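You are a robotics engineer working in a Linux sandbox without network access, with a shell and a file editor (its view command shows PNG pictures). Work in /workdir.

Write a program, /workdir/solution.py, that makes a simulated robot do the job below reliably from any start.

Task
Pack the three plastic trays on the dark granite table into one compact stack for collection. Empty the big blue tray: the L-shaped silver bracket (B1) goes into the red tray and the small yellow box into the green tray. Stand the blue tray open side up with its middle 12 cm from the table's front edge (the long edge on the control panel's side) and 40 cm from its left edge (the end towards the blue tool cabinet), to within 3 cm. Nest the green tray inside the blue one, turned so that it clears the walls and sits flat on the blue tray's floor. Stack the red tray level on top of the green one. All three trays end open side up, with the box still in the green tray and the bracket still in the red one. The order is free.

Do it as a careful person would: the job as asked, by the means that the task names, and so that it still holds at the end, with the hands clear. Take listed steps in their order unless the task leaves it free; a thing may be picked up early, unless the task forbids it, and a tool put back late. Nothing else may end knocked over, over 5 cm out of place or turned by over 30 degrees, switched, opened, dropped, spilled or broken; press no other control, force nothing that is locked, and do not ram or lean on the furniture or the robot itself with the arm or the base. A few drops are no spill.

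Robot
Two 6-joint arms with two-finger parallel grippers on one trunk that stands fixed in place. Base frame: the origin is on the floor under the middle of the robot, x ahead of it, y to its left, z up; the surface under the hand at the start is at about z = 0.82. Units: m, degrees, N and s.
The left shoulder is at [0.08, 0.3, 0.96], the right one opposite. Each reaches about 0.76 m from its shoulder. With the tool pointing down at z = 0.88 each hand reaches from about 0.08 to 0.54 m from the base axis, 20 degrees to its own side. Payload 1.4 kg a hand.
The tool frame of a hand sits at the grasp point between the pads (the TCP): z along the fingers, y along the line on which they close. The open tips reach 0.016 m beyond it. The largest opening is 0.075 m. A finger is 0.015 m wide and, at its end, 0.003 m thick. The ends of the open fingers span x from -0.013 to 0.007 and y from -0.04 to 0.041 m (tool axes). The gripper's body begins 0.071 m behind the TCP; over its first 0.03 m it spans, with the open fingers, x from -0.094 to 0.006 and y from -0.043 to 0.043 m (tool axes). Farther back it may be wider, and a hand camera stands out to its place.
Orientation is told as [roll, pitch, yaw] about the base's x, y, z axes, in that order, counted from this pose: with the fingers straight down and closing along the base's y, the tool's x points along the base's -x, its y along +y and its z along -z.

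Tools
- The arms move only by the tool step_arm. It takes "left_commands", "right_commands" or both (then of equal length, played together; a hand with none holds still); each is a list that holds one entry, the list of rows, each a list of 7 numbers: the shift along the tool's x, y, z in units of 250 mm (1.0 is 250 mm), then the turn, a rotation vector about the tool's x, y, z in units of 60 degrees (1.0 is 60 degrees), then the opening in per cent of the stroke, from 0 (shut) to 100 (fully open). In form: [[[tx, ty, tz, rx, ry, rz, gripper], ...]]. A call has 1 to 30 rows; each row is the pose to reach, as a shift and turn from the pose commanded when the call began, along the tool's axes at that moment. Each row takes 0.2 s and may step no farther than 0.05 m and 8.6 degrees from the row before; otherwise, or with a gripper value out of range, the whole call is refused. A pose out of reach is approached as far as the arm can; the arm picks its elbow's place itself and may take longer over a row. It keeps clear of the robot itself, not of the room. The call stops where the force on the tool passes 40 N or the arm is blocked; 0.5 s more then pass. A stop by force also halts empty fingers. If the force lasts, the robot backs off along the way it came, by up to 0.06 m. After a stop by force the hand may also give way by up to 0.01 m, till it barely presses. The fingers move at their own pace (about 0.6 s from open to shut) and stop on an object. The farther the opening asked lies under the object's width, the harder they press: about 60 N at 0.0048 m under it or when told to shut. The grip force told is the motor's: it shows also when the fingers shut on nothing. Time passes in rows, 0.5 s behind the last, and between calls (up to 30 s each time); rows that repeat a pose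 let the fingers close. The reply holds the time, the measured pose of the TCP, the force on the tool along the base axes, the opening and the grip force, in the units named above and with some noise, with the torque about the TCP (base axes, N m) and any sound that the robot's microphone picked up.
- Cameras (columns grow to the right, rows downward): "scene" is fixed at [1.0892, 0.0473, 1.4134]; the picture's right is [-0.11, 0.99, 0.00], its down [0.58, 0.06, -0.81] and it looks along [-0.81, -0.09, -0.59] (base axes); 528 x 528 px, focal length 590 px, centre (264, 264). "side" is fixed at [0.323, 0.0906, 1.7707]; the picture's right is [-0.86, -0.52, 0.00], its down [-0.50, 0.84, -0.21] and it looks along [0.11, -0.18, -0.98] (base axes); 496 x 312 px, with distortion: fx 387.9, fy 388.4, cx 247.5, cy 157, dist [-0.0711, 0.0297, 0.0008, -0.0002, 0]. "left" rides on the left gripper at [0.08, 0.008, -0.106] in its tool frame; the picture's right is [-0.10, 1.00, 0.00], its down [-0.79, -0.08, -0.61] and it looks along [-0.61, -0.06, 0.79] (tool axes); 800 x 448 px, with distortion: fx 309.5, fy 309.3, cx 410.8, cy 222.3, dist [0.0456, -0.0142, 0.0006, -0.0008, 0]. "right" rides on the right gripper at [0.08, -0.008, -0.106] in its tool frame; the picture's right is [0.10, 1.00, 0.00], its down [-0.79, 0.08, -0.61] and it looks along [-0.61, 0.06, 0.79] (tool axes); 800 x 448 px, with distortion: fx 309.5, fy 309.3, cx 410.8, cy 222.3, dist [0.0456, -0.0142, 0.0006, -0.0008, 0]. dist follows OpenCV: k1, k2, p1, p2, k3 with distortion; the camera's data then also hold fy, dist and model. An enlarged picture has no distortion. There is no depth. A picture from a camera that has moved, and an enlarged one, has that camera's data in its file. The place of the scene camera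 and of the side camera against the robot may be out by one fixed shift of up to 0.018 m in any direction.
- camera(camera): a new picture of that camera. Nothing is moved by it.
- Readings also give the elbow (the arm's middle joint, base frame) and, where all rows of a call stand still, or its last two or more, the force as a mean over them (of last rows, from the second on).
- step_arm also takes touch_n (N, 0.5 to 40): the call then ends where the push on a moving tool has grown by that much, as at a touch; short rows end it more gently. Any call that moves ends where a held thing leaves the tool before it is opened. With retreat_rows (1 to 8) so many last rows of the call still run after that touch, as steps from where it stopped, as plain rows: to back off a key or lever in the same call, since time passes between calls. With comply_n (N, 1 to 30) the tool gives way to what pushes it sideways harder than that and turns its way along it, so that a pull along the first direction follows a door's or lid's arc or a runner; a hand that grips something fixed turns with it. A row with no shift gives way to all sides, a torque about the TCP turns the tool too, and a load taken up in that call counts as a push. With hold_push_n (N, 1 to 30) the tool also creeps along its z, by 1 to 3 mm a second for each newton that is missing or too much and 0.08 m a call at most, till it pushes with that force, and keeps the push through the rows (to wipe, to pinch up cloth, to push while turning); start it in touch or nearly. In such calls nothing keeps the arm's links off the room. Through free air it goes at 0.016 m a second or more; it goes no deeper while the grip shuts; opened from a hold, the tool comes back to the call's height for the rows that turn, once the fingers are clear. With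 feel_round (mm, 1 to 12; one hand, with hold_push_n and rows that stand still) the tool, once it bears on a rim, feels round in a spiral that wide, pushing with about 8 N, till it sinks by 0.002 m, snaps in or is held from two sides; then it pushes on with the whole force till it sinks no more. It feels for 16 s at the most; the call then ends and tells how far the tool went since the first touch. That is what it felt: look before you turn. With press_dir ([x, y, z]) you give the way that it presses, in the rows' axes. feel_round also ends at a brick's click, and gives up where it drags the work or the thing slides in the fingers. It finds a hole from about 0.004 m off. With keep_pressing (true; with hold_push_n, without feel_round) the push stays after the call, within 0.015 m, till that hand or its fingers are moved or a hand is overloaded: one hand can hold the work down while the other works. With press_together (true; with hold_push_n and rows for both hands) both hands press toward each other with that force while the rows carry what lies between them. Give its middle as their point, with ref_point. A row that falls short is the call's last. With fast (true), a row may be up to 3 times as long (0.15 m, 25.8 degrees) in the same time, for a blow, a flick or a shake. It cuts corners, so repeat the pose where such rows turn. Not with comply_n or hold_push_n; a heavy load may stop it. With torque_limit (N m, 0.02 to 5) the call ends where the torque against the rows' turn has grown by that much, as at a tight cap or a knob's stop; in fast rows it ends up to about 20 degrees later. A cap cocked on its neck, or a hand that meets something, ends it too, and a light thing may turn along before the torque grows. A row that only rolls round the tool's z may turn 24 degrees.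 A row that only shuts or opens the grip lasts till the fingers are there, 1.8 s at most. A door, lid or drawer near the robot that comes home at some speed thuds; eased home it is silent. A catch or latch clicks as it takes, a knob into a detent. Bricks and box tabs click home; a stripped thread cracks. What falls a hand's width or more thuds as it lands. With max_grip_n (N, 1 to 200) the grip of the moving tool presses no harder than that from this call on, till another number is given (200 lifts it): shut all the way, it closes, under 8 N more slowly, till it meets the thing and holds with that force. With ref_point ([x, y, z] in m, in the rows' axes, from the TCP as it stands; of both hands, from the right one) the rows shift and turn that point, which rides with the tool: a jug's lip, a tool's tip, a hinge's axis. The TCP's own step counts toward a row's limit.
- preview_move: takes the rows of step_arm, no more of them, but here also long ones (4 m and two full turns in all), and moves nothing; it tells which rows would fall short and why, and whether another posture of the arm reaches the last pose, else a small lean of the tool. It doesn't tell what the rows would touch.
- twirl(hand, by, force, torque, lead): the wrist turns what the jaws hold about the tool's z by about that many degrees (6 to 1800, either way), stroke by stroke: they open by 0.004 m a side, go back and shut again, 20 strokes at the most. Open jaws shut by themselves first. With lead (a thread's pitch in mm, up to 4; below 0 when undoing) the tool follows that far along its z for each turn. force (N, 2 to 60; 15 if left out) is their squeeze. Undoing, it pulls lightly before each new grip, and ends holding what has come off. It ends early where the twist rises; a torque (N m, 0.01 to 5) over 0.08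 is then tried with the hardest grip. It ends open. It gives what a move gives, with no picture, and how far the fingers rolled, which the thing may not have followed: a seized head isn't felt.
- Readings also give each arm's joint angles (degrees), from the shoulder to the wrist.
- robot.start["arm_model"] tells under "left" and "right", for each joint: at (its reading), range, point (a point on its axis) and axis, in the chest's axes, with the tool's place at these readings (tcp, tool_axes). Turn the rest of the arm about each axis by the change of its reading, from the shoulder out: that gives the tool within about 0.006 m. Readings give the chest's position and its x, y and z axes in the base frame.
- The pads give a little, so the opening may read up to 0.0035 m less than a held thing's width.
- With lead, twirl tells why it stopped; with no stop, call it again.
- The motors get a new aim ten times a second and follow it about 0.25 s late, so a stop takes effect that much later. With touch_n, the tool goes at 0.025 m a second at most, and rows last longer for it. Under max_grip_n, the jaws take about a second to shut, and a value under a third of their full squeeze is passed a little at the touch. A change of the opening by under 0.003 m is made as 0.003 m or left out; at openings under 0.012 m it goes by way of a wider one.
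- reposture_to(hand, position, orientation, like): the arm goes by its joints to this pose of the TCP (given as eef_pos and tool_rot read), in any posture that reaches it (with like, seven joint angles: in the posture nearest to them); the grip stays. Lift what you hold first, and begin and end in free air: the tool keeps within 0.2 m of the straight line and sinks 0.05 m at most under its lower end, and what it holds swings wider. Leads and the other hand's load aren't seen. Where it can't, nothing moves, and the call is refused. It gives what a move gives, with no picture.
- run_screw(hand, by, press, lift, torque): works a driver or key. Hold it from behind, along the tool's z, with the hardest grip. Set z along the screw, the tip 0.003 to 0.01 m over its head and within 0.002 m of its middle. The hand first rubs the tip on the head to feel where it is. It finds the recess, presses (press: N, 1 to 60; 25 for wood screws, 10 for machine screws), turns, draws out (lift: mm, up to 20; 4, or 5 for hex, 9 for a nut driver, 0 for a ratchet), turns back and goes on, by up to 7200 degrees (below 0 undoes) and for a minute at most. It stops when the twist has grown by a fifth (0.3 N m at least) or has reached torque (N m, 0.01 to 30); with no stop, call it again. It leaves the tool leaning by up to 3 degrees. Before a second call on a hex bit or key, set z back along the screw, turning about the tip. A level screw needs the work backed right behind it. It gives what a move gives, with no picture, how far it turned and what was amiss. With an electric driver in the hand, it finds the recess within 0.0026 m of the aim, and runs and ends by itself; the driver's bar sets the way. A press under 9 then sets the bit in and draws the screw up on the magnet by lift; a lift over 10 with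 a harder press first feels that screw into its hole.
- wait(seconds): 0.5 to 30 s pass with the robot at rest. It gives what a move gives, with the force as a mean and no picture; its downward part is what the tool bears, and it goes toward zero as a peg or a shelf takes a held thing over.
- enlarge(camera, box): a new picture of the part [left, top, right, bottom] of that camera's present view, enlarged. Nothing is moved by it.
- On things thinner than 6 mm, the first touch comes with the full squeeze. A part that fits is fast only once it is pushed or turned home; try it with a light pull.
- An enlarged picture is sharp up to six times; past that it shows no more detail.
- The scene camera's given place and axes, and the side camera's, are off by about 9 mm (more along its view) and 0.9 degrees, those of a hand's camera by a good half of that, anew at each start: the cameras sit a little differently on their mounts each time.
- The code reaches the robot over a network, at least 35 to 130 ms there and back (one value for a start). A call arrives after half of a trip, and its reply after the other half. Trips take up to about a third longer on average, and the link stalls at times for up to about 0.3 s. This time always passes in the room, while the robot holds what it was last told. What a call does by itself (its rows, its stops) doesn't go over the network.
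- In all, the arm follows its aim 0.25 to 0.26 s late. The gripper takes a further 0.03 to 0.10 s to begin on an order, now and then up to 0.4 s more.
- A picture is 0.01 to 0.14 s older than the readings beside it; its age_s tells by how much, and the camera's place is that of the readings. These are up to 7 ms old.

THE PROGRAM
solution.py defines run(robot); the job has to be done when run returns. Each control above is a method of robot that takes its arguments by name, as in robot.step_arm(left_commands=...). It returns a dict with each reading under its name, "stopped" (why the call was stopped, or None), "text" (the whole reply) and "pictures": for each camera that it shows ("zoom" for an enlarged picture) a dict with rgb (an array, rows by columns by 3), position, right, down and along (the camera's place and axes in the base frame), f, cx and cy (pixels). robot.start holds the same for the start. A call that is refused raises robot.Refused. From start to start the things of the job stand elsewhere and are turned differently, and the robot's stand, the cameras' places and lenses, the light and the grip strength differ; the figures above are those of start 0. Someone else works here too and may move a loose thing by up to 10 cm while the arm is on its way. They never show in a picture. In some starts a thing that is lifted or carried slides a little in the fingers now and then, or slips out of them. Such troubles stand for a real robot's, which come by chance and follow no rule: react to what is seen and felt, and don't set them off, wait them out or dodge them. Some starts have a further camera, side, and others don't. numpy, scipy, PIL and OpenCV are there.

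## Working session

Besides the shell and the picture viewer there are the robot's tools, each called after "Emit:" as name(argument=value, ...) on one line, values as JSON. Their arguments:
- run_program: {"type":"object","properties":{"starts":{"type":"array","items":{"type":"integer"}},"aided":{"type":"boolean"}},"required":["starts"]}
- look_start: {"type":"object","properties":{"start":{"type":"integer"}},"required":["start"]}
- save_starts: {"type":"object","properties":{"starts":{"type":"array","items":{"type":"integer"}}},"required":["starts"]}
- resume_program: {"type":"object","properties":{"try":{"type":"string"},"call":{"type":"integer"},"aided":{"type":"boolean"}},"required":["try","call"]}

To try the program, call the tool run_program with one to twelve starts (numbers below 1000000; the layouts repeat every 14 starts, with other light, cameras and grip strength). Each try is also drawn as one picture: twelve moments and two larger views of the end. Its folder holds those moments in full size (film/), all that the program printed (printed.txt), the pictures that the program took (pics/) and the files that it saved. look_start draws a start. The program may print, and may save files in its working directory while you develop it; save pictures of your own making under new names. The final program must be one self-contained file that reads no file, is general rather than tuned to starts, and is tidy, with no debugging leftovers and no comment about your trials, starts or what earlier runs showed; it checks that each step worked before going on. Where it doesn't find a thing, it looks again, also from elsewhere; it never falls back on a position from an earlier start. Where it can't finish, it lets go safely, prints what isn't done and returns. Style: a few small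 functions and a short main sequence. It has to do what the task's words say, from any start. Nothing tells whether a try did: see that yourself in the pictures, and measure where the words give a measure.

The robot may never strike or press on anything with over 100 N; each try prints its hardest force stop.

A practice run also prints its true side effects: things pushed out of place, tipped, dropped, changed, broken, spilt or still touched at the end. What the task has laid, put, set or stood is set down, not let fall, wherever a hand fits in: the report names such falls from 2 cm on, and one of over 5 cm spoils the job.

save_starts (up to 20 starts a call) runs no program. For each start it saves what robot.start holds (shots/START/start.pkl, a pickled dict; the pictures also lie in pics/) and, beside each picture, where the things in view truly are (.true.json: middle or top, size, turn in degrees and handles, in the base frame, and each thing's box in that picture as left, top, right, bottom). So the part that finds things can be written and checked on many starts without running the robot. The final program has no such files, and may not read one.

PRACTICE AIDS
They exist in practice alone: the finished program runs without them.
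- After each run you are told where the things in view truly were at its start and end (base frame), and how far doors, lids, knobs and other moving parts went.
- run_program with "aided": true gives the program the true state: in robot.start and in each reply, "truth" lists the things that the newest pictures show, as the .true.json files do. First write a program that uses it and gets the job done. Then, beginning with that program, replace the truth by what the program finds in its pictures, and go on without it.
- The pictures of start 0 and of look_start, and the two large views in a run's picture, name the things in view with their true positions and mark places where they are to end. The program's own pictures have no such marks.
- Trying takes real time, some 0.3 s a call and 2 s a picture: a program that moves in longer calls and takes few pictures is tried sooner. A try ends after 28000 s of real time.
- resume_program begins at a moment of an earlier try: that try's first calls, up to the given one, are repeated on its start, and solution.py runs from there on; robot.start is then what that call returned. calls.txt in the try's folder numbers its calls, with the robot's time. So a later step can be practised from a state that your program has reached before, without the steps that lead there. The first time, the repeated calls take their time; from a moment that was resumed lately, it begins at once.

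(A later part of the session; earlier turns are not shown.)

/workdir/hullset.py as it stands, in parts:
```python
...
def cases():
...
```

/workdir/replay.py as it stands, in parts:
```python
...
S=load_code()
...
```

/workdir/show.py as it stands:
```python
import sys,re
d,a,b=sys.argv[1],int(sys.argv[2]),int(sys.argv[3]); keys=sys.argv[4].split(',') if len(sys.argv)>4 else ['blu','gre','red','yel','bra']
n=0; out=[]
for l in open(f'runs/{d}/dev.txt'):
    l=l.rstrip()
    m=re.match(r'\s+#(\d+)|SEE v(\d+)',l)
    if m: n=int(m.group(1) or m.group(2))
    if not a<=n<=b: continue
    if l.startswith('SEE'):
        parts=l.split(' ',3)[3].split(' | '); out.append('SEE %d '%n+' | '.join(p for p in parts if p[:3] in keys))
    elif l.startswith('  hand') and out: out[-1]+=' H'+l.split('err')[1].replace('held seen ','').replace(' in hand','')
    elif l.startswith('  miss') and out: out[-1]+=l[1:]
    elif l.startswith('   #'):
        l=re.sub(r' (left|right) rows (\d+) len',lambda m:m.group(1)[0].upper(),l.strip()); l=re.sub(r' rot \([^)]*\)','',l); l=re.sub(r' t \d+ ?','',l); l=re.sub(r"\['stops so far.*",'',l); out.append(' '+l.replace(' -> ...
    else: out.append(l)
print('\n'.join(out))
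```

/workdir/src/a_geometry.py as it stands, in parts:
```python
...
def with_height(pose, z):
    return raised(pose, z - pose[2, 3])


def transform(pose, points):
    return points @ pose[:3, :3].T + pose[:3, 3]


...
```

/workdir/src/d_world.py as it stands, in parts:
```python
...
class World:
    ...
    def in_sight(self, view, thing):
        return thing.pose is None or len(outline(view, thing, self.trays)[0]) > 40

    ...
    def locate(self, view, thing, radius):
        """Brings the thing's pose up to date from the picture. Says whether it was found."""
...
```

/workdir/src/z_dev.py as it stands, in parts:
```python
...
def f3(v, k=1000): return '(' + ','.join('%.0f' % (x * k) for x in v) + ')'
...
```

```bash
cd /workdir && python show.py 018_start29 18 42 blu | cut -c1-200; python show.py 018_start5 18 34 blu | cut -c1-200
```

```text
SEE 18 blu* (549,-91,0) -90 t0 e(3,-0,0)-0 T0 H (-0,-4,-3) (4,3,-2)
 #19R 0 g0(524,-182,852) F (-4,-1,1) 2.6
 #20R 31 g0(523,-183,866) F (-0,1,-2) 2.1 miss (-1,-2,-3)
SEE 21 blu! (548,-93,16) -91 t1 e(7,2,16)-1 T0 H (-1,-3,-2) (4,2,-2) False (94,-21,23)
 #22R 99 g0(440,-139,868) F (5,2,-2) 2.1 miss (2,-0,-0)
SEE 23 blu*! (462,-52,7) -90 t7 e(6,0,5)0 T0 H (-2,-6,-4) (3,3,-2) True (92,-24,29)
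 #24R 14 g0(438,-139,876) F (1,-0,-4) 2.1 miss (-1,-1,-4)
SEE 25 blu*! (462,-54,8) -89 t7 e(8,-0,3)1 T3 H (-1,-6,-5) (4,3,-2) True (93,-26,32)
 #26R 10 g0(437,-140,884) F (0,0,-3) 2.1 miss (-1,-1,-1)
SEE 27 blu*! (463,-54,10) -88 t7 e(10,1,0)2 T5 H (-2,-6,-5) (4,3,-2) True (93,-30,35)
 #28R 8 g0(435,-140,891) F (-0,0,-4) 2.1 miss (-2,-1,-1)
SEE 29 blu*! (465,-55,9) -87 t6 e(14,2,-4)3 T7 H (-2,-6,-5) (4,3,-2) True (93,-36,43)
 #30R 9 g0(434,-141,900) F (1,-1,-4) 2.1 miss (-1,-1,-1)
SEE 31 blu*! (464,-57,13) -87 t8 e(13,2,-5)3 T10 H (-2,-6,-5) (4,3,-2) True (94,-37,43)
 #32R 17 g0(422,-137,892) F (4,3,-2) 2.3 miss (0,-1,2)
SEE 33 blu*! (446,-53,15) -92 t8 e(1,-0,-0)-0 T8 H (-2,-5,-5) (4,3,-1) True (95,-17,37)
 #34R 26 g0(442,-137,883) F (-5,-1,-3) 2.3 miss (-1,1,-2)
SEE 35 blu*! (462,-48,11) -91 t6 e(1,-1,1)0 T6 H (-3,-4,-1) (4,4,-1) True (96,-17,37)
 #36R 16 g0(443,-138,890) F (2,2,-3) 2.6 miss (1,-1,-1)
SEE 37 blu*! (462,-49,15) -91 t8 e(0,1,1)-0 T8 H (-3,-3,-1) (4,4,-1) True (97,-17,37)
 #38R 13 g0(444,-142,880) F (5,2,-2) 2.6 miss (1,0,-1)
SEE 39 blu*! (464,-51,11) -91 t5 e(0,-0,1)0 T6 H (-3,-4,0) (4,4,-1) True (98,-17,36)
 #40R 10 g0(443,-143,886) F (-0,0,-4) 2.6 miss (-1,-0,-2)
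SEE 41 blu*! (462,-52,14) -91 t7 e(-0,-0,1)-0 T7 H (-3,-4,1) (4,4,-1) True (98,-17,36)
 #42R 45 g0(448,-140,858) F (-2,-0,2) 2.6 miss (4,4,5)
SEE 18 blu* (545,51,0) -90 t0 e(-0,3,0)0 T0 H (-2,5,-3) (-1,1,-1)
 #19L 0 g0(542,141,847) F (3,-2,1) 2.5
 #20L 21 g0(537,143,859) F (-2,0,-4) 2.5 miss (-6,2,-6)
 #21L 11 g0(544,141,865) F (4,-1,-1) 2.5 miss (2,1,0)
SEE 22 blu*! (547,52,18) -89 t2 e(-1,2,1)1 T1 H (-3,5,-2) (-1,-0,-0) True (-94,-0,20)
 #23L 89 g0(463,143,868) F (-1,2,-1) 0.0stopped in row 7 (left hand): the held thing left the tool; the commanded pose is now the measured one ['stopped in row 7 (left hand): the held thing left the t
 #24L 0 g36(463,143,868) F (0,0,-0) 26.9
 #25L 52 g36(462,144,911) F (1,-0,-1) 26.9 miss (-1,1,-3)
 #26L 51 g36(424,143,943) F (3,-1,1) 26.9 miss (2,-1,2)
SEE 28 blu! (465,53,23) -90 t1 e(-33,-1,23)-2 T0 H (-3,3,-2) (-1,0,-0)
 #29L 246 g100(362,367,1031) F (-3,-1,-2) 74.5 miss (-1,-0,-2)
SEE 30 blu* (497,57,0) -88 t0 e(-1,3,0)0 T0
PLAN yellow box -> green tray right grip (6,-0,19) pitch 35 heading 2 -> 1 cost 15.4 0.6s
 #31R 405 g47(484,-9,911) F (-4,-5,-1) 35.0 miss (1,-3,-4)
SEE 32 blu* (498,56,0) -87 t0 e(-0,2,0)1 T0 H (-2,5,3) (3,-2,-0)
 #33R 60 g47(525,-11,872) F (-6,-4,0) 35.0 miss (-0,1,-0)
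SEE 34 blu* (498,56,0) -87 t0 e(-0,2,0)1 T0 H (-4,7,3) (4,-2,-0)
```

```bash
cd /workdir && export OMP_NUM_THREADS=1 && cat > t24.py <<'E'
from hullset import *
import sys
for d,name,w,views,aim,tr in cases():
    item=w.box if 'box' in name else w.bracket; C=np.array(tr['centre'])
    if sys.argv[1] not in name: continue
    s='%2s %s T%3d z%s '%(d,item.name[:3],tr['tilt'],S.f3(np.array(tr['foot_top_z'])-.82)); out=[]
    for v in views:
        item.pose=S.with_height(aim,.82); item.base=None; item.lost=True; item.flat=False
        ok=w.in_sight(v,item) and w.locate(v,item,.16)
        p=S.transform(item.pose,np.array([.007,.006*item.face,0]) if item is w.bracket else np.zeros(3))
        out.append(S.f3(p[:2]-C[:2]) if ok else '-')
    print(s,' '.join(out))
E
python t24.py box; python t24.py bra
```

```text
 0 yel T180 z(4,20)  (0,-3) (0,-2) (0,-2) (2,-1)
 0 yel T 90 z(0,22)  (1,1) (4,-1) (0,-2) (0,-3)
 1 yel T 90 z(4,64)  - (38,1) (26,-29) -
 2 yel T  0 z(35,51)  - - - (-20,-11)
 3 yel T180 z(0,16)  (-1,-1) (0,0) (-1,1) -
 3 yel T 90 z(0,60)  - (26,8) (28,-9) -
 4 yel T180 z(0,16)  (2,1) (2,1) (1,2) (3,0)
 4 yel T180 z(35,51)  - - - (-13,28)
 5 yel T 90 z(4,26)  (2,5) (4,2) (7,2) -
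 6 yel T  0 z(0,16)  (2,-1) (1,-0) (2,1) (3,-0)
 6 yel T180 z(0,16)  (1,-1) (0,-1) (-0,-1) (2,-0)
 7 yel T  0 z(0,16)  (-0,-5) (-1,-4) (-0,-3) (2,-3)
 7 yel T 90 z(0,22)  (2,-1) (2,-2) - (4,-4)
 8 yel T180 z(0,16)  (-0,1) (-0,2) (0,3) (2,3)
 8 yel T 90 z(0,22)  (4,7) (-0,0) (1,1) -
 9 yel T 90 z(0,22)  (3,-2) (5,-4) (5,-4) (0,-4)
10 yel T  0 z(28,44)  (1,29) (24,17) - (-24,-16)
29 yel T180 z(0,16)  (1,-1) (1,-2) (1,-0) -
 0 bra T180 z(4,19)  (-0,1) (-1,-0) (-0,-1) (4,-2)
 0 bra T148 z(4,41)  - - - -
 1 bra T 50 z(0,56)  - - - -
 2 bra T  0 z(4,19)  (-3,2) (-3,0) (-3,-2) (1,-1)
 3 bra T  0 z(0,15)  (-1,3) (-2,2) (-2,1) (0,5)
 4 bra T  0 z(35,50)  - - - (-11,42)
 5 bra T 24 z(4,48)  - - - -
 6 bra T 62 z(0,60)  - - - -
 7 bra T 22 z(4,45)  - - (10,-4) -
 8 bra T 50 z(0,56)  - - - -
 9 bra T  0 z(4,19)  (-1,1) (-3,-1) (-2,-2) (1,-6)
 9 bra T 48 z(0,55)  (2,-4) - - -
10 bra T 28 z(4,52)  - - - -
29 bra T144 z(0,48)  - (3,1) - -
```

```bash
cd /workdir && ls && cat build.sh && cat src/a_geometry.py
```

```text
bench.py
build.sh
col.py
ed.py
err.pkl
fing.pkl
fing.py
fing2.py
fing3.py
hullset.py
jolt.py
kin.py
m.png
m_a.png
m_hand.png
m_scene.png
mc.py
mc1.txt
mc2.txt
mont.py
pics
replay.py
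runs
shots
show.py
solution.py
src
src_bak1
src_bak2
start0
summ.py
t1.py
t10.py
t11.py
t12.py
t13.py
t14.py
t15.py
t16.py
t17.py
t18.py
t19.py
t2.py
t20.py
t21.py
t22.py
t23.py
t24.py
t3.py
t4.py
t5.py
t6.py
t7.py
t8.py
t9.py
trouble.py
truth.py
x_cycle.py
x_drop.py
#!/bin/bash
cd /workdir
cat src/[a-e]_*.py > solution.py
[ "$1" = dev ] && cat src/z_dev.py >> solution.py
python3 -c "import ast;ast.parse(open('solution.py').read())" && wc -l solution.py
"""Packs the three trays into one stack: blue at its place, green nested in it, red on top.

Lengths are in metres and angles in radians. A pose is a 4 x 4 matrix in the base frame.
The pose of a thing is that of the middle of its underside, with x along its long side.
"""
import collections
import contextlib
import copy
import itertools

import cv2
import numpy as np
from scipy.spatial.distance import cdist
from scipy.spatial.transform import Rotation

DEG = np.pi / 180
FROM_FRONT, FROM_LEFT = 0.12, 0.40       # the blue tray's place on the table
TABLE_Z, BEVEL = 0.82, 0.004             # the table's top, and the width of the bevel round it
ATTEMPTS = 14                            # five moves if nothing goes wrong
WALL, FLOOR = 0.003, 0.004               # thickness of a tray's walls and floor
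LEAST_CONTENTS = 0.0003                  # square metres that a thing in a tray covers at the least
STROKE = 0.075
LEAST_ELBOW = 22 * DEG                   # a straighter arm cannot be steered well
JOINT_SLACK = np.radians([0.2, 0.65, 0.3, 0.3, 0.25, 0.35])      # how far friction holds each joint back
TOOL_DOWN = np.diag([-1.0, 1.0, -1.0])

# One finger in the tool frame, with y counted outward from its pad.
FINGER_INNER = np.array([[5, 0, 16], [-6.4, 0, 13], [-15.4, 0, 3], [-25.3, 0, -12], [-35.5, 0, -28]]) / 1000
FINGER_OUTER = np.array([[6, 2.5, 16], [6.7, 4.1, 6], [5, 7.4, -5], [7, 12.1, -25], [6.4, 21.5, -45]]) / 1000
FINGER_ROOT = np.array([[7, 27, -66], [-60, 0, -66], [-60, 27, -66]]) / 1000
PAD = np.array([-3, 0, 6]) / 1000
BODY = np.array(list(itertools.product((-100, 100), (-60, 60), (-70, -260)))) / 1000
PALM = np.array([[7, -75, -62], [7, 75, -62], [7, 75, -100], [7, -75, -100]]) / 1000

# The bracket's top face about its centre of mass, and its holes (x, y, radius).
BRACKET_CONTOUR = np.array([[-23, -17], [37, -17], [37, 1], [-1, 1], [-1, 29], [-23, 29]]) / 1000
BRACKET_HOLES = np.array([[-12, -8, 5], [27, -9, 3], [-12, 18, 3]]) / 1000

# How many pixels each round of a fit searches to either side of an outline.
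WIDE_FIT = (50, 40, 25, 15, 8, 5, 3, 3)
CLOSE_FIT = (8, 8, 5, 3, 3)


class Unfinished(Exception):
    """The job cannot be carried on."""


class Slipped(Exception):
    """The thing is no longer in the fingers."""


# ---------------------------------------------------------------- poses

def turn(vector):
    return cv2.Rodrigues(np.asarray(vector, float))[0]


def pose_at(position, rotation=np.eye(3)):
    pose = np.eye(4)
    pose[:3, :3], pose[:3, 3] = rotation, position
    return pose


def level_pose(position, yaw=0.0):
    return pose_at(position, turn([0, 0, yaw]))


def raised(pose, height):
    return pose_at([0, 0, height]) @ pose


def with_height(pose, z):
    return raised(pose, z - pose[2, 3])


def transform(pose, points):
    return points @ pose[:3, :3].T + pose[:3, 3]


def local(pose, points):
    return (points - pose[:3, 3]) @ pose[:3, :3]


def nudged(pose, step):
    """The pose shifted by step[:3] and turned about its own origin by step[3:]."""
    return pose_at(pose[:3, 3] + step[:3], turn(step[3:]) @ pose[:3, :3])


def difference(pose, origin):
    """The step that nudges origin onto pose."""
    rotation = Rotation.from_matrix(pose[:3, :3] @ origin[:3, :3].T)
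    return np.r_[pose[:3, 3] - origin[:3, 3], rotation.as_rotvec()]


def yaw_of(pose):
    return np.arctan2(pose[1, 0], pose[0, 0])


def tilt_of(pose):
    return np.arccos(np.clip(pose[2, 2], -1, 1))


def apart(a, b):
    """Level distance between two poses."""
    return np.linalg.norm(a[:2, 3] - b[:2, 3])


def off_by(pose, goal):
    """The level miss between two poses, with a turn counted by what it does to a tray's wall."""
    step = difference(pose, goal)
    return max(np.linalg.norm(step[:2]), 0.06 * np.linalg.norm(step[3:]))


def doubt(across, height, tilt, yaw):
    """Standard deviations of a pose, from millimetres and degrees."""
    return np.r_[np.array([across, across, height]) / 1000, np.array([tilt, tilt, yaw]) * DEG]
```

```bash
cd /workdir && cat src/b_vision.py
```

```text
# ---------------------------------------------------------------- things

class Thing:
    """Something to be moved. holds lists (x, y, tool yaw, width, cost) of the ways to pinch it."""

    def __init__(self, name, colour, size, contour, holds, is_tray=False):
        self.name, self.colour, self.size, self.is_tray = name, colour, np.array(size), is_tray
        self.holds = holds
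        ring = along(contour, 0.02, True)
        self.skin = np.vstack([at_height(ring, 0.001), at_height(ring, size[2] - 0.001)])
        ring = along(contour, 0.003, True)
        self.solid = at_height(np.vstack([ring, ring - WALL * np.sign(ring) if is_tray else filling(contour)]), size[2])
        self.pose = None       # None until it is found
        self.base = None       # the tray that it is in or on
        self.flat = False      # known to rest level on its base or on the table
        self.lost = True       # not seen where it should be
        self.face = 1          # -1 while it lies upside down

    @property
    def top(self):
        return transform(self.pose, self.skin)[:, 2].max()

    def rides_on(self, other):
        return self.base is not None and (self.base is other or self.base.rides_on(other))

    def turn_over(self):
        self.face = -self.face
        self.skin, self.solid = self.skin * [1, -1, 1], self.solid * [1, -1, 1]
        self.holds = [(x, -y, *rest) for x, y, *rest in self.holds]

    def hides(self, eye, points):
        """Which of the points a wall or the floor of this tray hides from the eye."""
        eye = local(self.pose, eye)
        rays = local(self.pose, points) - eye + 1e-9

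        def crossing(inset, bottom):
            half = self.size[:2] / 2 - inset
            low, high = (np.r_[-half, bottom] - eye) / rays, (np.r_[half, self.size[2]] - eye) / rays
            return np.minimum(low, high).max(1), np.maximum(low, high).min(1)
        (enters, leaves), (enters_hollow, leaves_hollow) = crossing(0, 0), crossing(WALL, FLOOR - 0.001)
        strikes = np.where((enters_hollow <= enters) & (enters_hollow < leaves_hollow), leaves_hollow, enters)
        return (0 < enters) & (enters < leaves) & (strikes < 1)


def make_tray(colour, length, width, height):
    x, y = (length - WALL) / 2, (width - WALL) / 2
    holds = []
    for side, share in itertools.product((1, -1), (0, 0.3, -0.3, 0.55, -0.55)):
        cost = 10 * share ** 2
        holds += [(side * x, share * y, 90 * DEG, WALL, cost), (share * x, side * y, 0, WALL, cost)]
    return Thing(colour + " tray", colour, (length, width, height), rounded(length, width, 0.008), holds, True)


def make_box():
    holds = [(0, 0, 0, 0.022, 0), (0.015, 0, 0, 0.022, 2), (-0.015, 0, 0, 0.022, 2), (0, 0, 90 * DEG, 0.06, 5)]
    return Thing("yellow box", "yellow", (0.06, 0.022, 0.016), rounded(0.059, 0.021, 0.001), holds)


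def make_bracket():
    holds = [(-0.012, 0.017, 90 * DEG, 0.022, 0), (0.017, -0.008, 0, 0.018, 0),
             (-0.012, 0.006, 0, 0.046, 2), (0.007, -0.008, 90 * DEG, 0.06, 5)]
    return Thing("bracket", None, (0.06, 0.046, 0.015), BRACKET_CONTOUR, holds)


def rounded(length, width, radius):
    angles = (np.arange(4)[:, None] * 90 + np.linspace(0, 90, 4)) * DEG
    middles = (np.array([length, width]) / 2 - radius) * np.array([[1, 1], [-1, 1], [-1, -1], [1, -1]])
    return (middles[:, None] + radius * np.stack([np.cos(angles), np.sin(angles)], -1)).reshape(-1, 2)


def filling(contour):
    """Points within the contour."""
    polygon = contour.astype(np.float32)
    return [point for point in grid(0.04, 0.004).reshape(-1, 2) if cv2.pointPolygonTest(polygon, point, False) > 0]


def along(corners, spacing, closed=False):
    """Points on the line through the corners, at most spacing apart."""
    ends = np.roll(corners, -1, 0) if closed else corners[1:]
    return np.vstack([np.linspace(a, b, int(np.linalg.norm(b - a) / spacing) + 1, endpoint=False)
                      for a, b in zip(corners, ends)])


def grid(half, spacing):
    ticks = np.arange(-round(half / spacing), round(half / spacing) + 1) * spacing
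    return np.stack(np.meshgrid(ticks, ticks), -1)


def at_height(points, z):
    return np.concatenate([points, np.full(points.shape[:-1] + (1,), z)], -1)


def overlap(thing, pose, other, margin):
    """Whether the thing, seen from above at this pose, comes within margin of the other."""
    a = transform(pose, thing.skin + margin * np.sign(thing.skin) * [1, 1, 0])
    hulls = [cv2.convexHull(np.float32(1000 * points[:, :2])) for points in (a, transform(other.pose, other.skin))]
    return cv2.intersectConvexConvex(*hulls)[0] > 0


# ---------------------------------------------------------------- pictures

class View:
    """An undistorted picture. The camera sits at mount on a carrier whose pose may be refined."""

    def __init__(self, picture, pose, mount=np.eye(4)):
        self.pose, self.mount = pose, mount
        self.focal = np.array([picture["f"], picture.get("fy", picture["f"])])
        self.centre = np.array([picture["cx"], picture["cy"]])
        image = np.asarray(picture["rgb"], np.float32)
        self.open = np.ones(image.shape[:2], np.float32)
        if "dist" in picture:
            lens = np.vstack([np.c_[np.diag(self.focal), self.centre], [0, 0, 1]])
            image, self.open = (cv2.undistort(part, lens, np.asarray(picture["dist"], float))
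                                for part in (image, self.open))
        self.open = cv2.erode(self.open, np.ones((3, 3)), borderValue=0)
        self.image = white_balanced(cv2.GaussianBlur(image, (0, 0), 0.8))
        r, g, b = cv2.split(self.image)
        light = self.image.max(2) + 40
        # Each map passes 1 where a pixel has that colour.
        self.colours = {"red": (r - np.maximum(g, b)) / light / 0.25,
                        "green": np.minimum(g - r, 3 * (g - 0.8 * b)) / light / 0.16,
                        "blue": np.minimum(b - r, 3 * (b - g)) / light / 0.25,
                        "yellow": (np.minimum(r, g) - b) / light / 0.18}

    @property
    def camera(self):
        return self.pose @ self.mount

    def pixels(self, points):
        inside = local(self.camera, points)
        return inside[..., :2] / np.maximum(inside[..., 2:], 1e-3) * self.focal + self.centre

    def on_plane(self, pixels, z):
        """Where the pixels' rays meet the level plane at height z; far away if they never do."""
        rays = np.c_[(pixels - self.centre) / self.focal, np.ones(len(pixels))] @ self.camera[:3, :3].T
        eye = self.camera[:3, 3]
        return eye + rays * ((z - eye[2]) / np.minimum(rays[:, 2], -1e-3))[:, None]

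    def cover(self, points):
        """Marks the convex hull of the points as blocking the view."""
        hull = cv2.convexHull(self.pixels(points).round().astype(np.int32))
        cv2.fillConvexPoly(self.open, hull, 0)
        cv2.polylines(self.open, [hull], True, 0, 7)

    def shows(self, points, trays):
        visible = sample(self.open, self.pixels(points)) > 0.99
        for tray in trays:
            visible &= ~tray.hides(self.camera[:3, 3], points)
        return visible


def white_balanced(image):
    some = image[::4, ::4].reshape(-1, 3)
    light = some.max(1)
    grey = some[(np.ptp(some, axis=1) < 0.25 * light) & (light > 50) & (light < 235)]
    return image / np.median(grey / grey.mean(1, keepdims=True), 0) if len(grey) else image


def sample(image, pixels):
    """The image's values at the pixels; zero outside it."""
    flat = np.clip(pixels, -9, 9999).astype(np.float32).reshape(-1, 2)
    rows = np.resize(flat, (len(flat) // 256 + 1, 256, 2))
    values = cv2.remap(image, rows, None, cv2.INTER_LINEAR).reshape((-1,) + image.shape[2:])
    return values[:len(flat)].reshape(pixels.shape[:-1] + image.shape[2:])


def camera_pose(picture):
    return pose_at(picture["position"], np.c_[picture["right"], picture["down"], picture["along"]])


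# ---------------------------------------------------------------- fitting outlines

Match = collections.namedtuple("Match", "score share pose")


def outline(view, thing, trays):
    """The visible points of the thing's silhouette, and its outward normals in the picture."""
    skin = transform(thing.pose, thing.skin)
    skin = skin[local(view.camera, skin)[:, 2] > 0.02]
    if len(skin) < 8:
        return np.zeros((0, 3)), np.zeros((0, 2))
    hull = cv2.convexHull(view.pixels(skin).astype(np.float32), returnPoints=False).ravel()
    points = along(skin[hull], thing.size[0] / 40, True)
    step = view.pixels(np.roll(points, -1, 0)) - view.pixels(points)
    normals = step[:, ::-1] * [1, -1] / (np.linalg.norm(step, axis=1, keepdims=True) + 1e-9)
    points = (points + np.roll(points, -1, 0)) / 2
    keep = view.shows(points, [tray for tray in trays if tray is not thing])
    return points[keep], normals[keep]


def edges(view, thing, trays, reach):
    """The outline, and how many pixels out along each normal the thing's colour ends; NaN where it doesn't.

    Points where the colour ends only because another tray covers it are left out.
    """
    points, normals = outline(view, thing, trays)
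    if not len(points):
        return points, normals, np.zeros(0)
    offsets = np.arange(-reach - 3, reach + 4)
    pixels = view.pixels(points)[:, None] + offsets[:, None] * normals[:, None]
    colour, free = sample(view.colours[thing.colour], pixels), sample(view.open, pixels) > 0.99
    ends = (colour[:, 3:-4] > 1) & (colour[:, 4:-3] <= 1) & free[:, 1:-6] & free[:, 6:-1]
    window = ends.shape[1] + 2 - ends[:, ::-1].argmax(1)[:, None] + np.arange(-2, 3)
    fall = np.take_along_axis(np.maximum(-np.diff(colour), 0), window, 1) ** 2 + 1e-9
    gaps = np.where(ends.any(1), (fall * (offsets[window] + 0.5)).sum(1) / fall.sum(1), np.nan)
    beyond = view.on_plane(view.pixels(points) + (np.nan_to_num(gaps)[:, None] + 3) * normals, points[:, 2])
    keep = view.shows(beyond, [tray for tray in trays if tray is not thing])
    return points[keep], normals[keep], gaps[keep]


def slack(view, points):
    """By how many pixels an outline may miss at these points and still be right: a pixel and a millimetre."""
    return 1 + 0.001 * view.focal[0] / local(view.camera, points)[:, 2]


def agreement(view, thing, trays):
    """The share of the thing's visible outline that the picture bears out, and the count of such points."""
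    points, _, gaps = edges(view, thing, trays, 4)
    count = np.sum(np.abs(gaps) < slack(view, points))
    return count / max(len(gaps), 1), count


def outline_equations(view, thing, trays, reach):
    """Weighted rows: the gap in pixels, and how a step of the thing or of the camera's carrier closes it."""
    points, normals, gaps = edges(view, thing, trays, reach)
    points, normals, gaps = (part[np.isfinite(gaps)] for part in (points, normals, gaps))
    inside = local(view.camera, points)
    slope = normals * view.focal / inside[:, 2:]
    slope = np.c_[slope, -(slope * inside[:, :2]).sum(1) / inside[:, 2]] @ view.camera[:3, :3].T
    by_thing, by_view = (np.c_[slope, np.cross(points - body.pose[:3, 3], slope)] for body in (thing, view))
    scale = np.maximum(reach / 3, 0.8 * slack(view, points))
    weight = 1 / (1 + (gaps / scale) ** 2) / np.sqrt(scale) / 1.5
    rows = weight[:, None] * np.c_[gaps, by_thing, -by_view]
    # Blur makes all of an outline look a little wide or narrow, so what the gaps have in common counts less.
    total = weight @ weight + 1e-9
    rows -= (1 - (1 + total) ** -0.5) / total * np.outer(weight, weight @ rows)
    return rows[:, 0], rows[:, 1:7], rows[:, 7:]


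def fit(sightings, priors, trays, reaches):
    """Moves the things and views in priors, {body: (pose, doubt)}, till the outlines match the pictures."""
    slot = {body: slice(6 * i, 6 * i + 6) for i, body in enumerate(priors)}
    for reach in reaches:
        rows = [np.diag(np.concatenate([1 / spread for _, spread in priors.values()]))]
        gaps = [difference(pose, body.pose) / spread for body, (pose, spread) in priors.items()]
        for view, thing in sightings:
            gap, by_thing, by_view = outline_equations(view, thing, trays, reach)
            rows.append(np.zeros((len(gap), 6 * len(priors))))
            gaps.append(gap)
            for body, block in ((thing, by_thing), (view, by_view)):
                if body in slot:
                    rows[-1][:, slot[body]] = block
        step = np.linalg.lstsq(np.vstack(rows), np.concatenate(gaps), rcond=None)[0]
        for body in priors:
            body.pose = nudged(body.pose, step[slot[body]])


def follow(view, thing, trays, start, spread, reaches=WIDE_FIT, body=None):
    """Fits one body, by default the thing, from the pose start on and leaves it as it was. Returns a Match."""
    body = body or thing
    known, body.pose = body.pose, start
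    fit([(view, thing)], {body: (start, spread)}, trays, reaches)
    share, count = agreement(view, thing, trays)
    pose, body.pose = body.pose, known
    return Match(share ** 3 * np.sqrt(count) if share > 0.6 and count > 25 else 0, share, pose)


def patches(view, thing, near, radius):
    """Places on the plane of the pose near, within radius of it, where the thing's colour shows."""
    mask = np.uint8((view.colours[thing.colour] > 1) & (view.open > 0.99))
    _, _, stats, middles = cv2.connectedComponentsWithStats(mask)
    areas, places = stats[1:, cv2.CC_STAT_AREA], view.on_plane(middles[1:], near[2, 3] + thing.size[2] / 2)
    close = (np.linalg.norm(places[:, :2] - near[:2, 3], axis=1) < radius) & (areas > 40)
    return at_height(places[close][np.argsort(-areas[close])[:3], :2], near[2, 3])


def find_outline(view, thing, trays, near, radius, spread):
    """The best Match of the thing within radius of the pose near, turned any way."""
    starts = [level_pose(place, yaw_of(near) + yaw * DEG)
              for place in patches(view, thing, near, radius) for yaw in range(0, 180, 30)]
    matches = [follow(view, thing, trays, start, spread) for start in [near] + starts]
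    best = max(matches, key=lambda match: match.score)
    crosswise = follow(view, thing, trays, best.pose @ level_pose([0, 0, 0], 90 * DEG), spread)
    best = max(best, crosswise, key=lambda match: match.score)
    if best.pose[:3, 0] @ near[:3, 0] < 0:
        return best._replace(pose=best.pose @ level_pose([0, 0, 0], np.pi))
    return best


# ---------------------------------------------------------------- the bracket, the fingers, the table

def bracket_pattern(face, yaw):
    """The bracket from above in millimetre pixels, bright with dark holes, and a mask round it."""
    def pixels(points):
        return np.int32(np.round((points * [1, face] @ turn([0, 0, yaw])[:2, :2].T * 1000 + 46) * 16))
    top = cv2.fillPoly(np.zeros((93, 93), np.uint8), [pixels(BRACKET_CONTOUR)], 255, cv2.LINE_AA, 4)
    mask = np.float32(cv2.dilate(np.uint8(top > 127), cv2.getStructuringElement(cv2.MORPH_ELLIPSE, (11, 11))))
    for x, y, radius in BRACKET_HOLES:
        cv2.circle(top, pixels(np.array([x, y])), int(radius * 16000), 0, -1, cv2.LINE_AA, 4)
    return cv2.GaussianBlur(np.float32(top), (0, 0), 1.2) * mask / 255, mask


def match_bracket(view, trays, face, near, radius, yaws):
    """The best correlation of the bracket's pattern with the picture round the pose near, and its pose."""
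    def total(image, kernel):
        return cv2.matchTemplate(image, kernel, cv2.TM_CCORR)
    points = transform(near, at_height(grid(radius + 0.046, 0.001), 0.015))
    seen = np.float32(view.shows(points.reshape(-1, 3), trays if radius < 0.02 else []).reshape(points.shape[:2]))
    white = seen * sample(view.image.min(2), view.pixels(points)) / 255
    best = 0, near
    for yaw in yaws:
        top, mask = bracket_pattern(face, yaw)
        count = total(seen, mask) + 1
        mean_white, mean_top = total(white, mask) / count, total(seen, top) / count
        spread_white = np.maximum(total(white ** 2, mask) / count - mean_white ** 2, 0.002)
        spread_top = np.maximum(total(seen, top ** 2) / count - mean_top ** 2, 0.05)
        score = (total(white, top) / count - mean_white * mean_top) / np.sqrt(spread_white * spread_top)
        _, peak, _, place = cv2.minMaxLoc(score * np.minimum(count / mask.sum() / 0.75, 1))
        if peak > best[0]:
            best = peak, near @ level_pose(np.r_[np.array(place) / 1000 - radius, 0], yaw)
    return best


def find_bracket(view, bracket, trays, near, radius):
    """The bracket's pose as the picture shows it, within radius of near and by preference at near; or None."""
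    fine, face = np.arange(-10, 11, 2) * DEG, bracket.face
    best, pose = match_bracket(view, trays, face, near, 0.012, fine)
    for side, least in ((face, 0), (-face, 0.8)):
        if radius and best < 0.8:
            _, rough = match_bracket(view, trays, side, near, radius, np.arange(0, 360, 12) * DEG)
            score, found = match_bracket(view, trays, side, rough, 0.012, fine)
            if score > max(best, least):
                best, pose, face = score, found, side
    if face != bracket.face:
        bracket.turn_over()
    return pose if best > 0.68 else None


def contents(view, tray, trays):
    """The area of the tray's opening that shows something other than its own colour; NaN if it is hidden."""
    points = grid(0.1, 0.002).reshape(-1, 2)
    points = points[np.all(np.abs(points) < tray.size[:2] / 2 - 0.008, axis=1)]
    points = transform(tray.pose, at_height(points, tray.size[2]))
    seen = view.shows(points, [other for other in trays if other is not tray])
    foreign = seen & (sample(view.colours[tray.colour], view.pixels(points)) < 1)
    return foreign.sum() * 0.002 ** 2 if seen.mean() > 0.8 else np.nan


def both_fingers(points, gap):
    return [(points + [0, gap / 2, 0]) * [1, side, 1] for side in (1, -1)]


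def true_mount(views, gap):
    """A hand camera's mount, shifted till the fingers' outline lies on the edges in its pictures."""
    view = views[0]
    line = along(np.vstack([FINGER_INNER[::-1], FINGER_OUTER]), 0.003)
    fingers = [local(view.mount, finger) for finger in both_fingers(line, gap)]
    steps = np.vstack([np.gradient(finger[:, :2] / finger[:, 2:], axis=0) for finger in fingers])
    normals = steps[:, ::-1] * [1, -1] / np.linalg.norm(steps, axis=1, keepdims=True)
    shift = np.zeros(3)
    for spacing, blur in ((0.0013, 1.3), (0.0002, 0.5)):
        shifts = shift + spacing * np.array(list(itertools.product(range(-10, 11), repeat=3))) * [1, 1, 2]
        points = np.vstack(fingers) - shifts[:, None]
        pixels = points[..., :2] / points[..., 2:] * view.focal + view.centre
        score = 0
        for each in views:
            image = cv2.GaussianBlur(np.log(each.image.mean(2) + 20), (0, 0), blur)
            slope = sample(np.dstack(np.gradient(image)[::-1]), pixels)
            score += np.tanh(np.abs((slope * normals).sum(-1)) / 0.08).mean(1)
        shift = shifts[np.argmax(score)]
    return view.mount @ pose_at(shift)


def table_edge(view, trays, start, span, turns):
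    """The first long straight edge met on the table's plane along the x axis of the pose start.

    Returns a pose on it, with x pointing off the table, or None. span is the stretch of y looked at.
    """
    image = np.log(view.image.mean(2) + 20)
    outward, sideways = np.arange(0, 0.45, 0.001), np.arange(*span, 0.003)
    plane = at_height(np.stack(np.meshgrid(outward, sideways), -1), 0)
    scores = []
    for yaw in turns:
        points = transform(start @ level_pose([0, 0, 0], yaw), plane)
        seen = view.shows(points.reshape(-1, 3), trays).reshape(points.shape[:2])
        seen = cv2.erode(np.uint8(seen), np.ones((3, 11)))
        slope = np.gradient(cv2.blur(sample(image, view.pixels(points)), (1, 7)), axis=1)
        scores.append((seen * np.tanh(np.abs(slope) / 0.03) ** 2).sum(0) / np.maximum(seen.sum(0), 60))
    best = np.max(scores, 0)
    if best.max() < 0.45:
        return None
    first = np.argmax(best > max(0.45, 0.7 * best.max()))
    first += np.argmax(best[first:first + 8])
    return start @ level_pose([0, 0, 0], turns[np.argmax(scores, 0)[first]]) @ pose_at([outward[first], 0, 0])
```

```bash
cd /workdir && cat src/c_hand.py
```

```text
# ---------------------------------------------------------------- the hands

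def heading(tool):
    """The tool's yaw: zero with the fingers closing along the base's y."""
    return np.arctan2(-tool[0, 1], tool[1, 1])


def tool_pose(position, yaw, pitch):
    """Fingers down, turned by yaw and leaning forward by pitch."""
    return pose_at(position, turn([0, 0, yaw]) @ turn([0, -pitch, 0]) @ TOOL_DOWN)


def backed(tool, distance):
    """The tool drawn back on the level, so that its camera sees what is under the fingers."""
    return pose_at(turn([0, 0, heading(tool)]) @ [-distance, 0, 0]) @ tool


def between(start, end, share, pivot):
    """A tool pose on the way: the pivot (tool frame) goes straight and the wrist never turns the long way."""
    yaws = heading(start), heading(end)
    leans = [turn([0, 0, -yaw]) @ pose[:3, :3] for yaw, pose in zip(yaws, (start, end))]
    lean = turn(share * Rotation.from_matrix(leans[1] @ leans[0].T).as_rotvec()) @ leans[0]
    rotation = turn([0, 0, yaws[0] + share * (yaws[1] - yaws[0])]) @ lean
    middle = (1 - share) * transform(start, pivot) + share * transform(end, pivot)
    return pose_at(middle - rotation @ pivot, rotation)


def split(start, end):
    """The fewest poses that lead from start to end in steps that one row may take."""
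    step = difference(end, start)
    count = int(max(np.linalg.norm(step[:3]) / 0.045, np.linalg.norm(step[3:]) / (7.5 * DEG))) + 1
    return [nudged(start, step * (i + 1) / count) for i in range(count)]


class Arm:
    """The kinematics of one arm, from the robot's own model."""

    def __init__(self, model, chest):
        turning = self.turning = np.any(model["axis"], axis=1)
        self.rest = np.radians(model["at"])[turning]
        self.limits = (np.radians(model["range"])[turning] + [4 * DEG, -4 * DEG]).T
        self.limits[0, 2] = LEAST_ELBOW
        self.axes, self.points = np.array(model["axis"])[turning], np.array(model["point"])[turning] + chest
        self.tool = pose_at(np.add(model["tcp"], chest), np.transpose(model["tool_axes"]))

    def forward(self, joints):
        """The tool's pose and its Jacobian."""
        link, axes, points = np.eye(4), [], []
        for axis, point, angle in zip(self.axes, self.points, joints - self.rest):
            axes.append(link[:3, :3] @ axis)
            points.append(transform(link, point))
            rotation = turn(axis * angle)
            link = link @ pose_at(point - rotation @ point, rotation)
        tool = link @ self.tool
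        return tool, np.c_[np.cross(axes, tool[:3, 3] - points), axes].T

    def solve(self, pose, joints):
        """The joint angles near the given ones that bring the tool nearest to the pose, and what is left over."""
        weights, best = np.array([1, 1, 1, 0.2, 0.2, 0.2]), (joints, np.inf)
        while best[1] > 0.0001:
            tool, jacobian = self.forward(joints)
            gap, jacobian = weights * difference(pose, tool), weights[:, None] * jacobian
            if np.linalg.norm(gap) > 0.97 * best[1]:
                break
            best, free = (joints, np.linalg.norm(gap)), np.ones(6, bool)
            for _ in range(2):
                step = (jacobian * free).T @ np.linalg.solve(jacobian * free @ jacobian.T + 2e-4 * np.eye(6), gap)
                free = np.clip(joints + step, *self.limits) != joints
            joints = np.clip(joints + step / max(1, 2 * np.abs(step).max()), *self.limits)
        return best

    def reaches(self, pose, spare):
        """Whether the tool gets to the pose, and spare farther out from the shoulder."""
        outward = (pose[:3, 3] - self.points[0]) * [1, 1, 0]
        pose = pose_at(spare * outward / np.linalg.norm(outward)) @ pose
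        ahead = np.cos(heading(pose) - np.arctan2(outward[1], outward[0])) > np.cos(125 * DEG)
        return ahead and self.solve(pose, self.rest)[1] < 0.001


class Hand:
    """One hand. Its true pose is its reading nudged by error, which each of its pictures renews."""

    def __init__(self, robot, side):
        self.robot, self.side, self.sign = robot, side, 1 if side == "left" else -1
        self.arm = Arm(robot.start["arm_model"][side], robot.start["chest position"])
        self.error = self.usual_error = np.zeros(6)
        self.lead = np.zeros(6)
        self.opening, self.held, self.in_hand, self.last_view = STROKE, None, None, None
        self.read(robot.start)
        self.mount = self.told_mount = np.linalg.inv(self.reading) @ camera_pose(robot.start["pictures"][side])
        self.home = tool_pose([0.36, self.sign * 0.37, 1.03], -self.sign * 35 * DEG, 15 * DEG)

    def read(self, reply):
        rotation = Rotation.from_euler("xyz", reply[self.side + "_tool_rot"], degrees=True).as_matrix()
        self.reading = pose_at(reply[self.side + "_eef_pos"], rotation @ TOOL_DOWN)
        self.joints = np.radians(reply[self.side + "_joint angles"])[self.arm.turning]
        self.gap = reply[self.side + "_finger_gap"]

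    @property
    def pose(self):
        return nudged(self.reading, self.error)

    def reaches(self, pose, spare=0.0):
        return self.arm.reaches(nudged(pose, -self.error), spare)

    def play(self, poses, **options):
        """Runs rows given as poses in the frame of the commanded pose. Says whether they ran to their end."""
        percent = float(np.clip(100 * self.opening / STROKE, 0, 100))
        steps = [difference(pose, np.eye(4)) / np.repeat([0.25, 60 * DEG], 3) for pose in poses]
        reply = self.robot.step_arm(**{self.side + "_commands": [[[*step.tolist(), percent] for step in steps]]},
                                    **options)
        self.read(reply)
        if reply["stopped"]:
            self.lead = np.zeros(6)
        return not reply["stopped"]

    def move(self, target, stride=0.02):
        """Eases to the target at about stride a row. Says whether it went unhindered.

        Each joint is told to go a little farther the way it turns, to make up for its friction.
        """
        start = self.pose
        pivot = self.in_hand[:3, 3] if self.held else np.zeros(3)
        way = [between(start, target, share, pivot) for share in np.linspace(0, 1, 9)]
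        lengths = np.array([difference(b, a) for a, b in zip(way, way[1:])]).reshape(8, 2, 3)
        count = int(8 * (np.linalg.norm(lengths, axis=2) / [stride, min(4, 300 * stride) * DEG]).max()) + 2
        shares = np.linspace(0, 1, count + 1)[1:]
        joints = self.arm.solve(self.reading, self.joints)[0]
        commands = [self.arm.forward(joints + self.lead)[0]]
        for share in np.r_[shares ** 2 * (3 - 2 * shares), 1]:
            last, joints = joints, self.arm.solve(nudged(between(start, target, share, pivot), -self.error), joints)[0]
            self.lead = np.clip(self.lead + 6 * (joints - last), -JOINT_SLACK, JOINT_SLACK)
            commands += split(commands[-1], self.arm.forward(joints + self.lead)[0])
        return all(self.play(np.linalg.inv(commands[first]) @ commands[first + 1:first + 31])
                   for first in range(0, len(commands) - 1, 30))

    def settle(self, target, within, stride=0.012):
        """Moves to the target and makes up for what the soft joints leave over."""
        for _ in range(3):
            if not self.move(target, stride):
                return False
            if np.linalg.norm(difference(target, self.pose)[:3]) < within:
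                break
        return True

    def grip(self, opening, force=200):
        self.opening = opening
        self.play([np.eye(4)] * 2, max_grip_n=force)

    def view(self, picture=None):
        """The hand camera's picture, with the parts that the gripper hides marked."""
        picture = picture or self.robot.camera(camera=self.side)["pictures"][self.side]
        self.reading = camera_pose(picture) @ np.linalg.inv(self.told_mount)
        view = View(picture, self.pose, self.mount)
        self.cover(view, PALM)
        self.last_view = view
        return view

    def cover(self, view, body):
        """Marks what the fingers and the gripper's body hide in the view."""
        tips, roots = np.vstack([FINGER_INNER[:4], FINGER_OUTER[:3]]), np.vstack([FINGER_INNER[2:], FINGER_OUTER[2:]])
        for part in both_fingers(tips, self.gap) + both_fingers(np.vstack([roots, FINGER_ROOT]), self.gap) + [body]:
            view.cover(transform(self.pose, part))

    def parts(self, opening):
        """Points on the fingers and under the camera, in the tool frame."""
        depths = np.linspace(-0.045, 0.016, 21)
        far, thick = (np.interp(depths, line[::-1, 2], line[::-1, axis])
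                      for line, axis in ((FINGER_INNER, 0), (FINGER_OUTER, 1)))
        finger = np.array([(x, y, z) for z, end, t in zip(depths, far, thick)
                           for x in np.arange(0.007, end - 0.002, -0.004) for y in (0, t)])
        camera = self.mount[:3, 3] + 0.018 * np.array(list(itertools.product((-1, 0, 1), repeat=3)))
        return np.vstack(both_fingers(finger, opening) + [camera])
```

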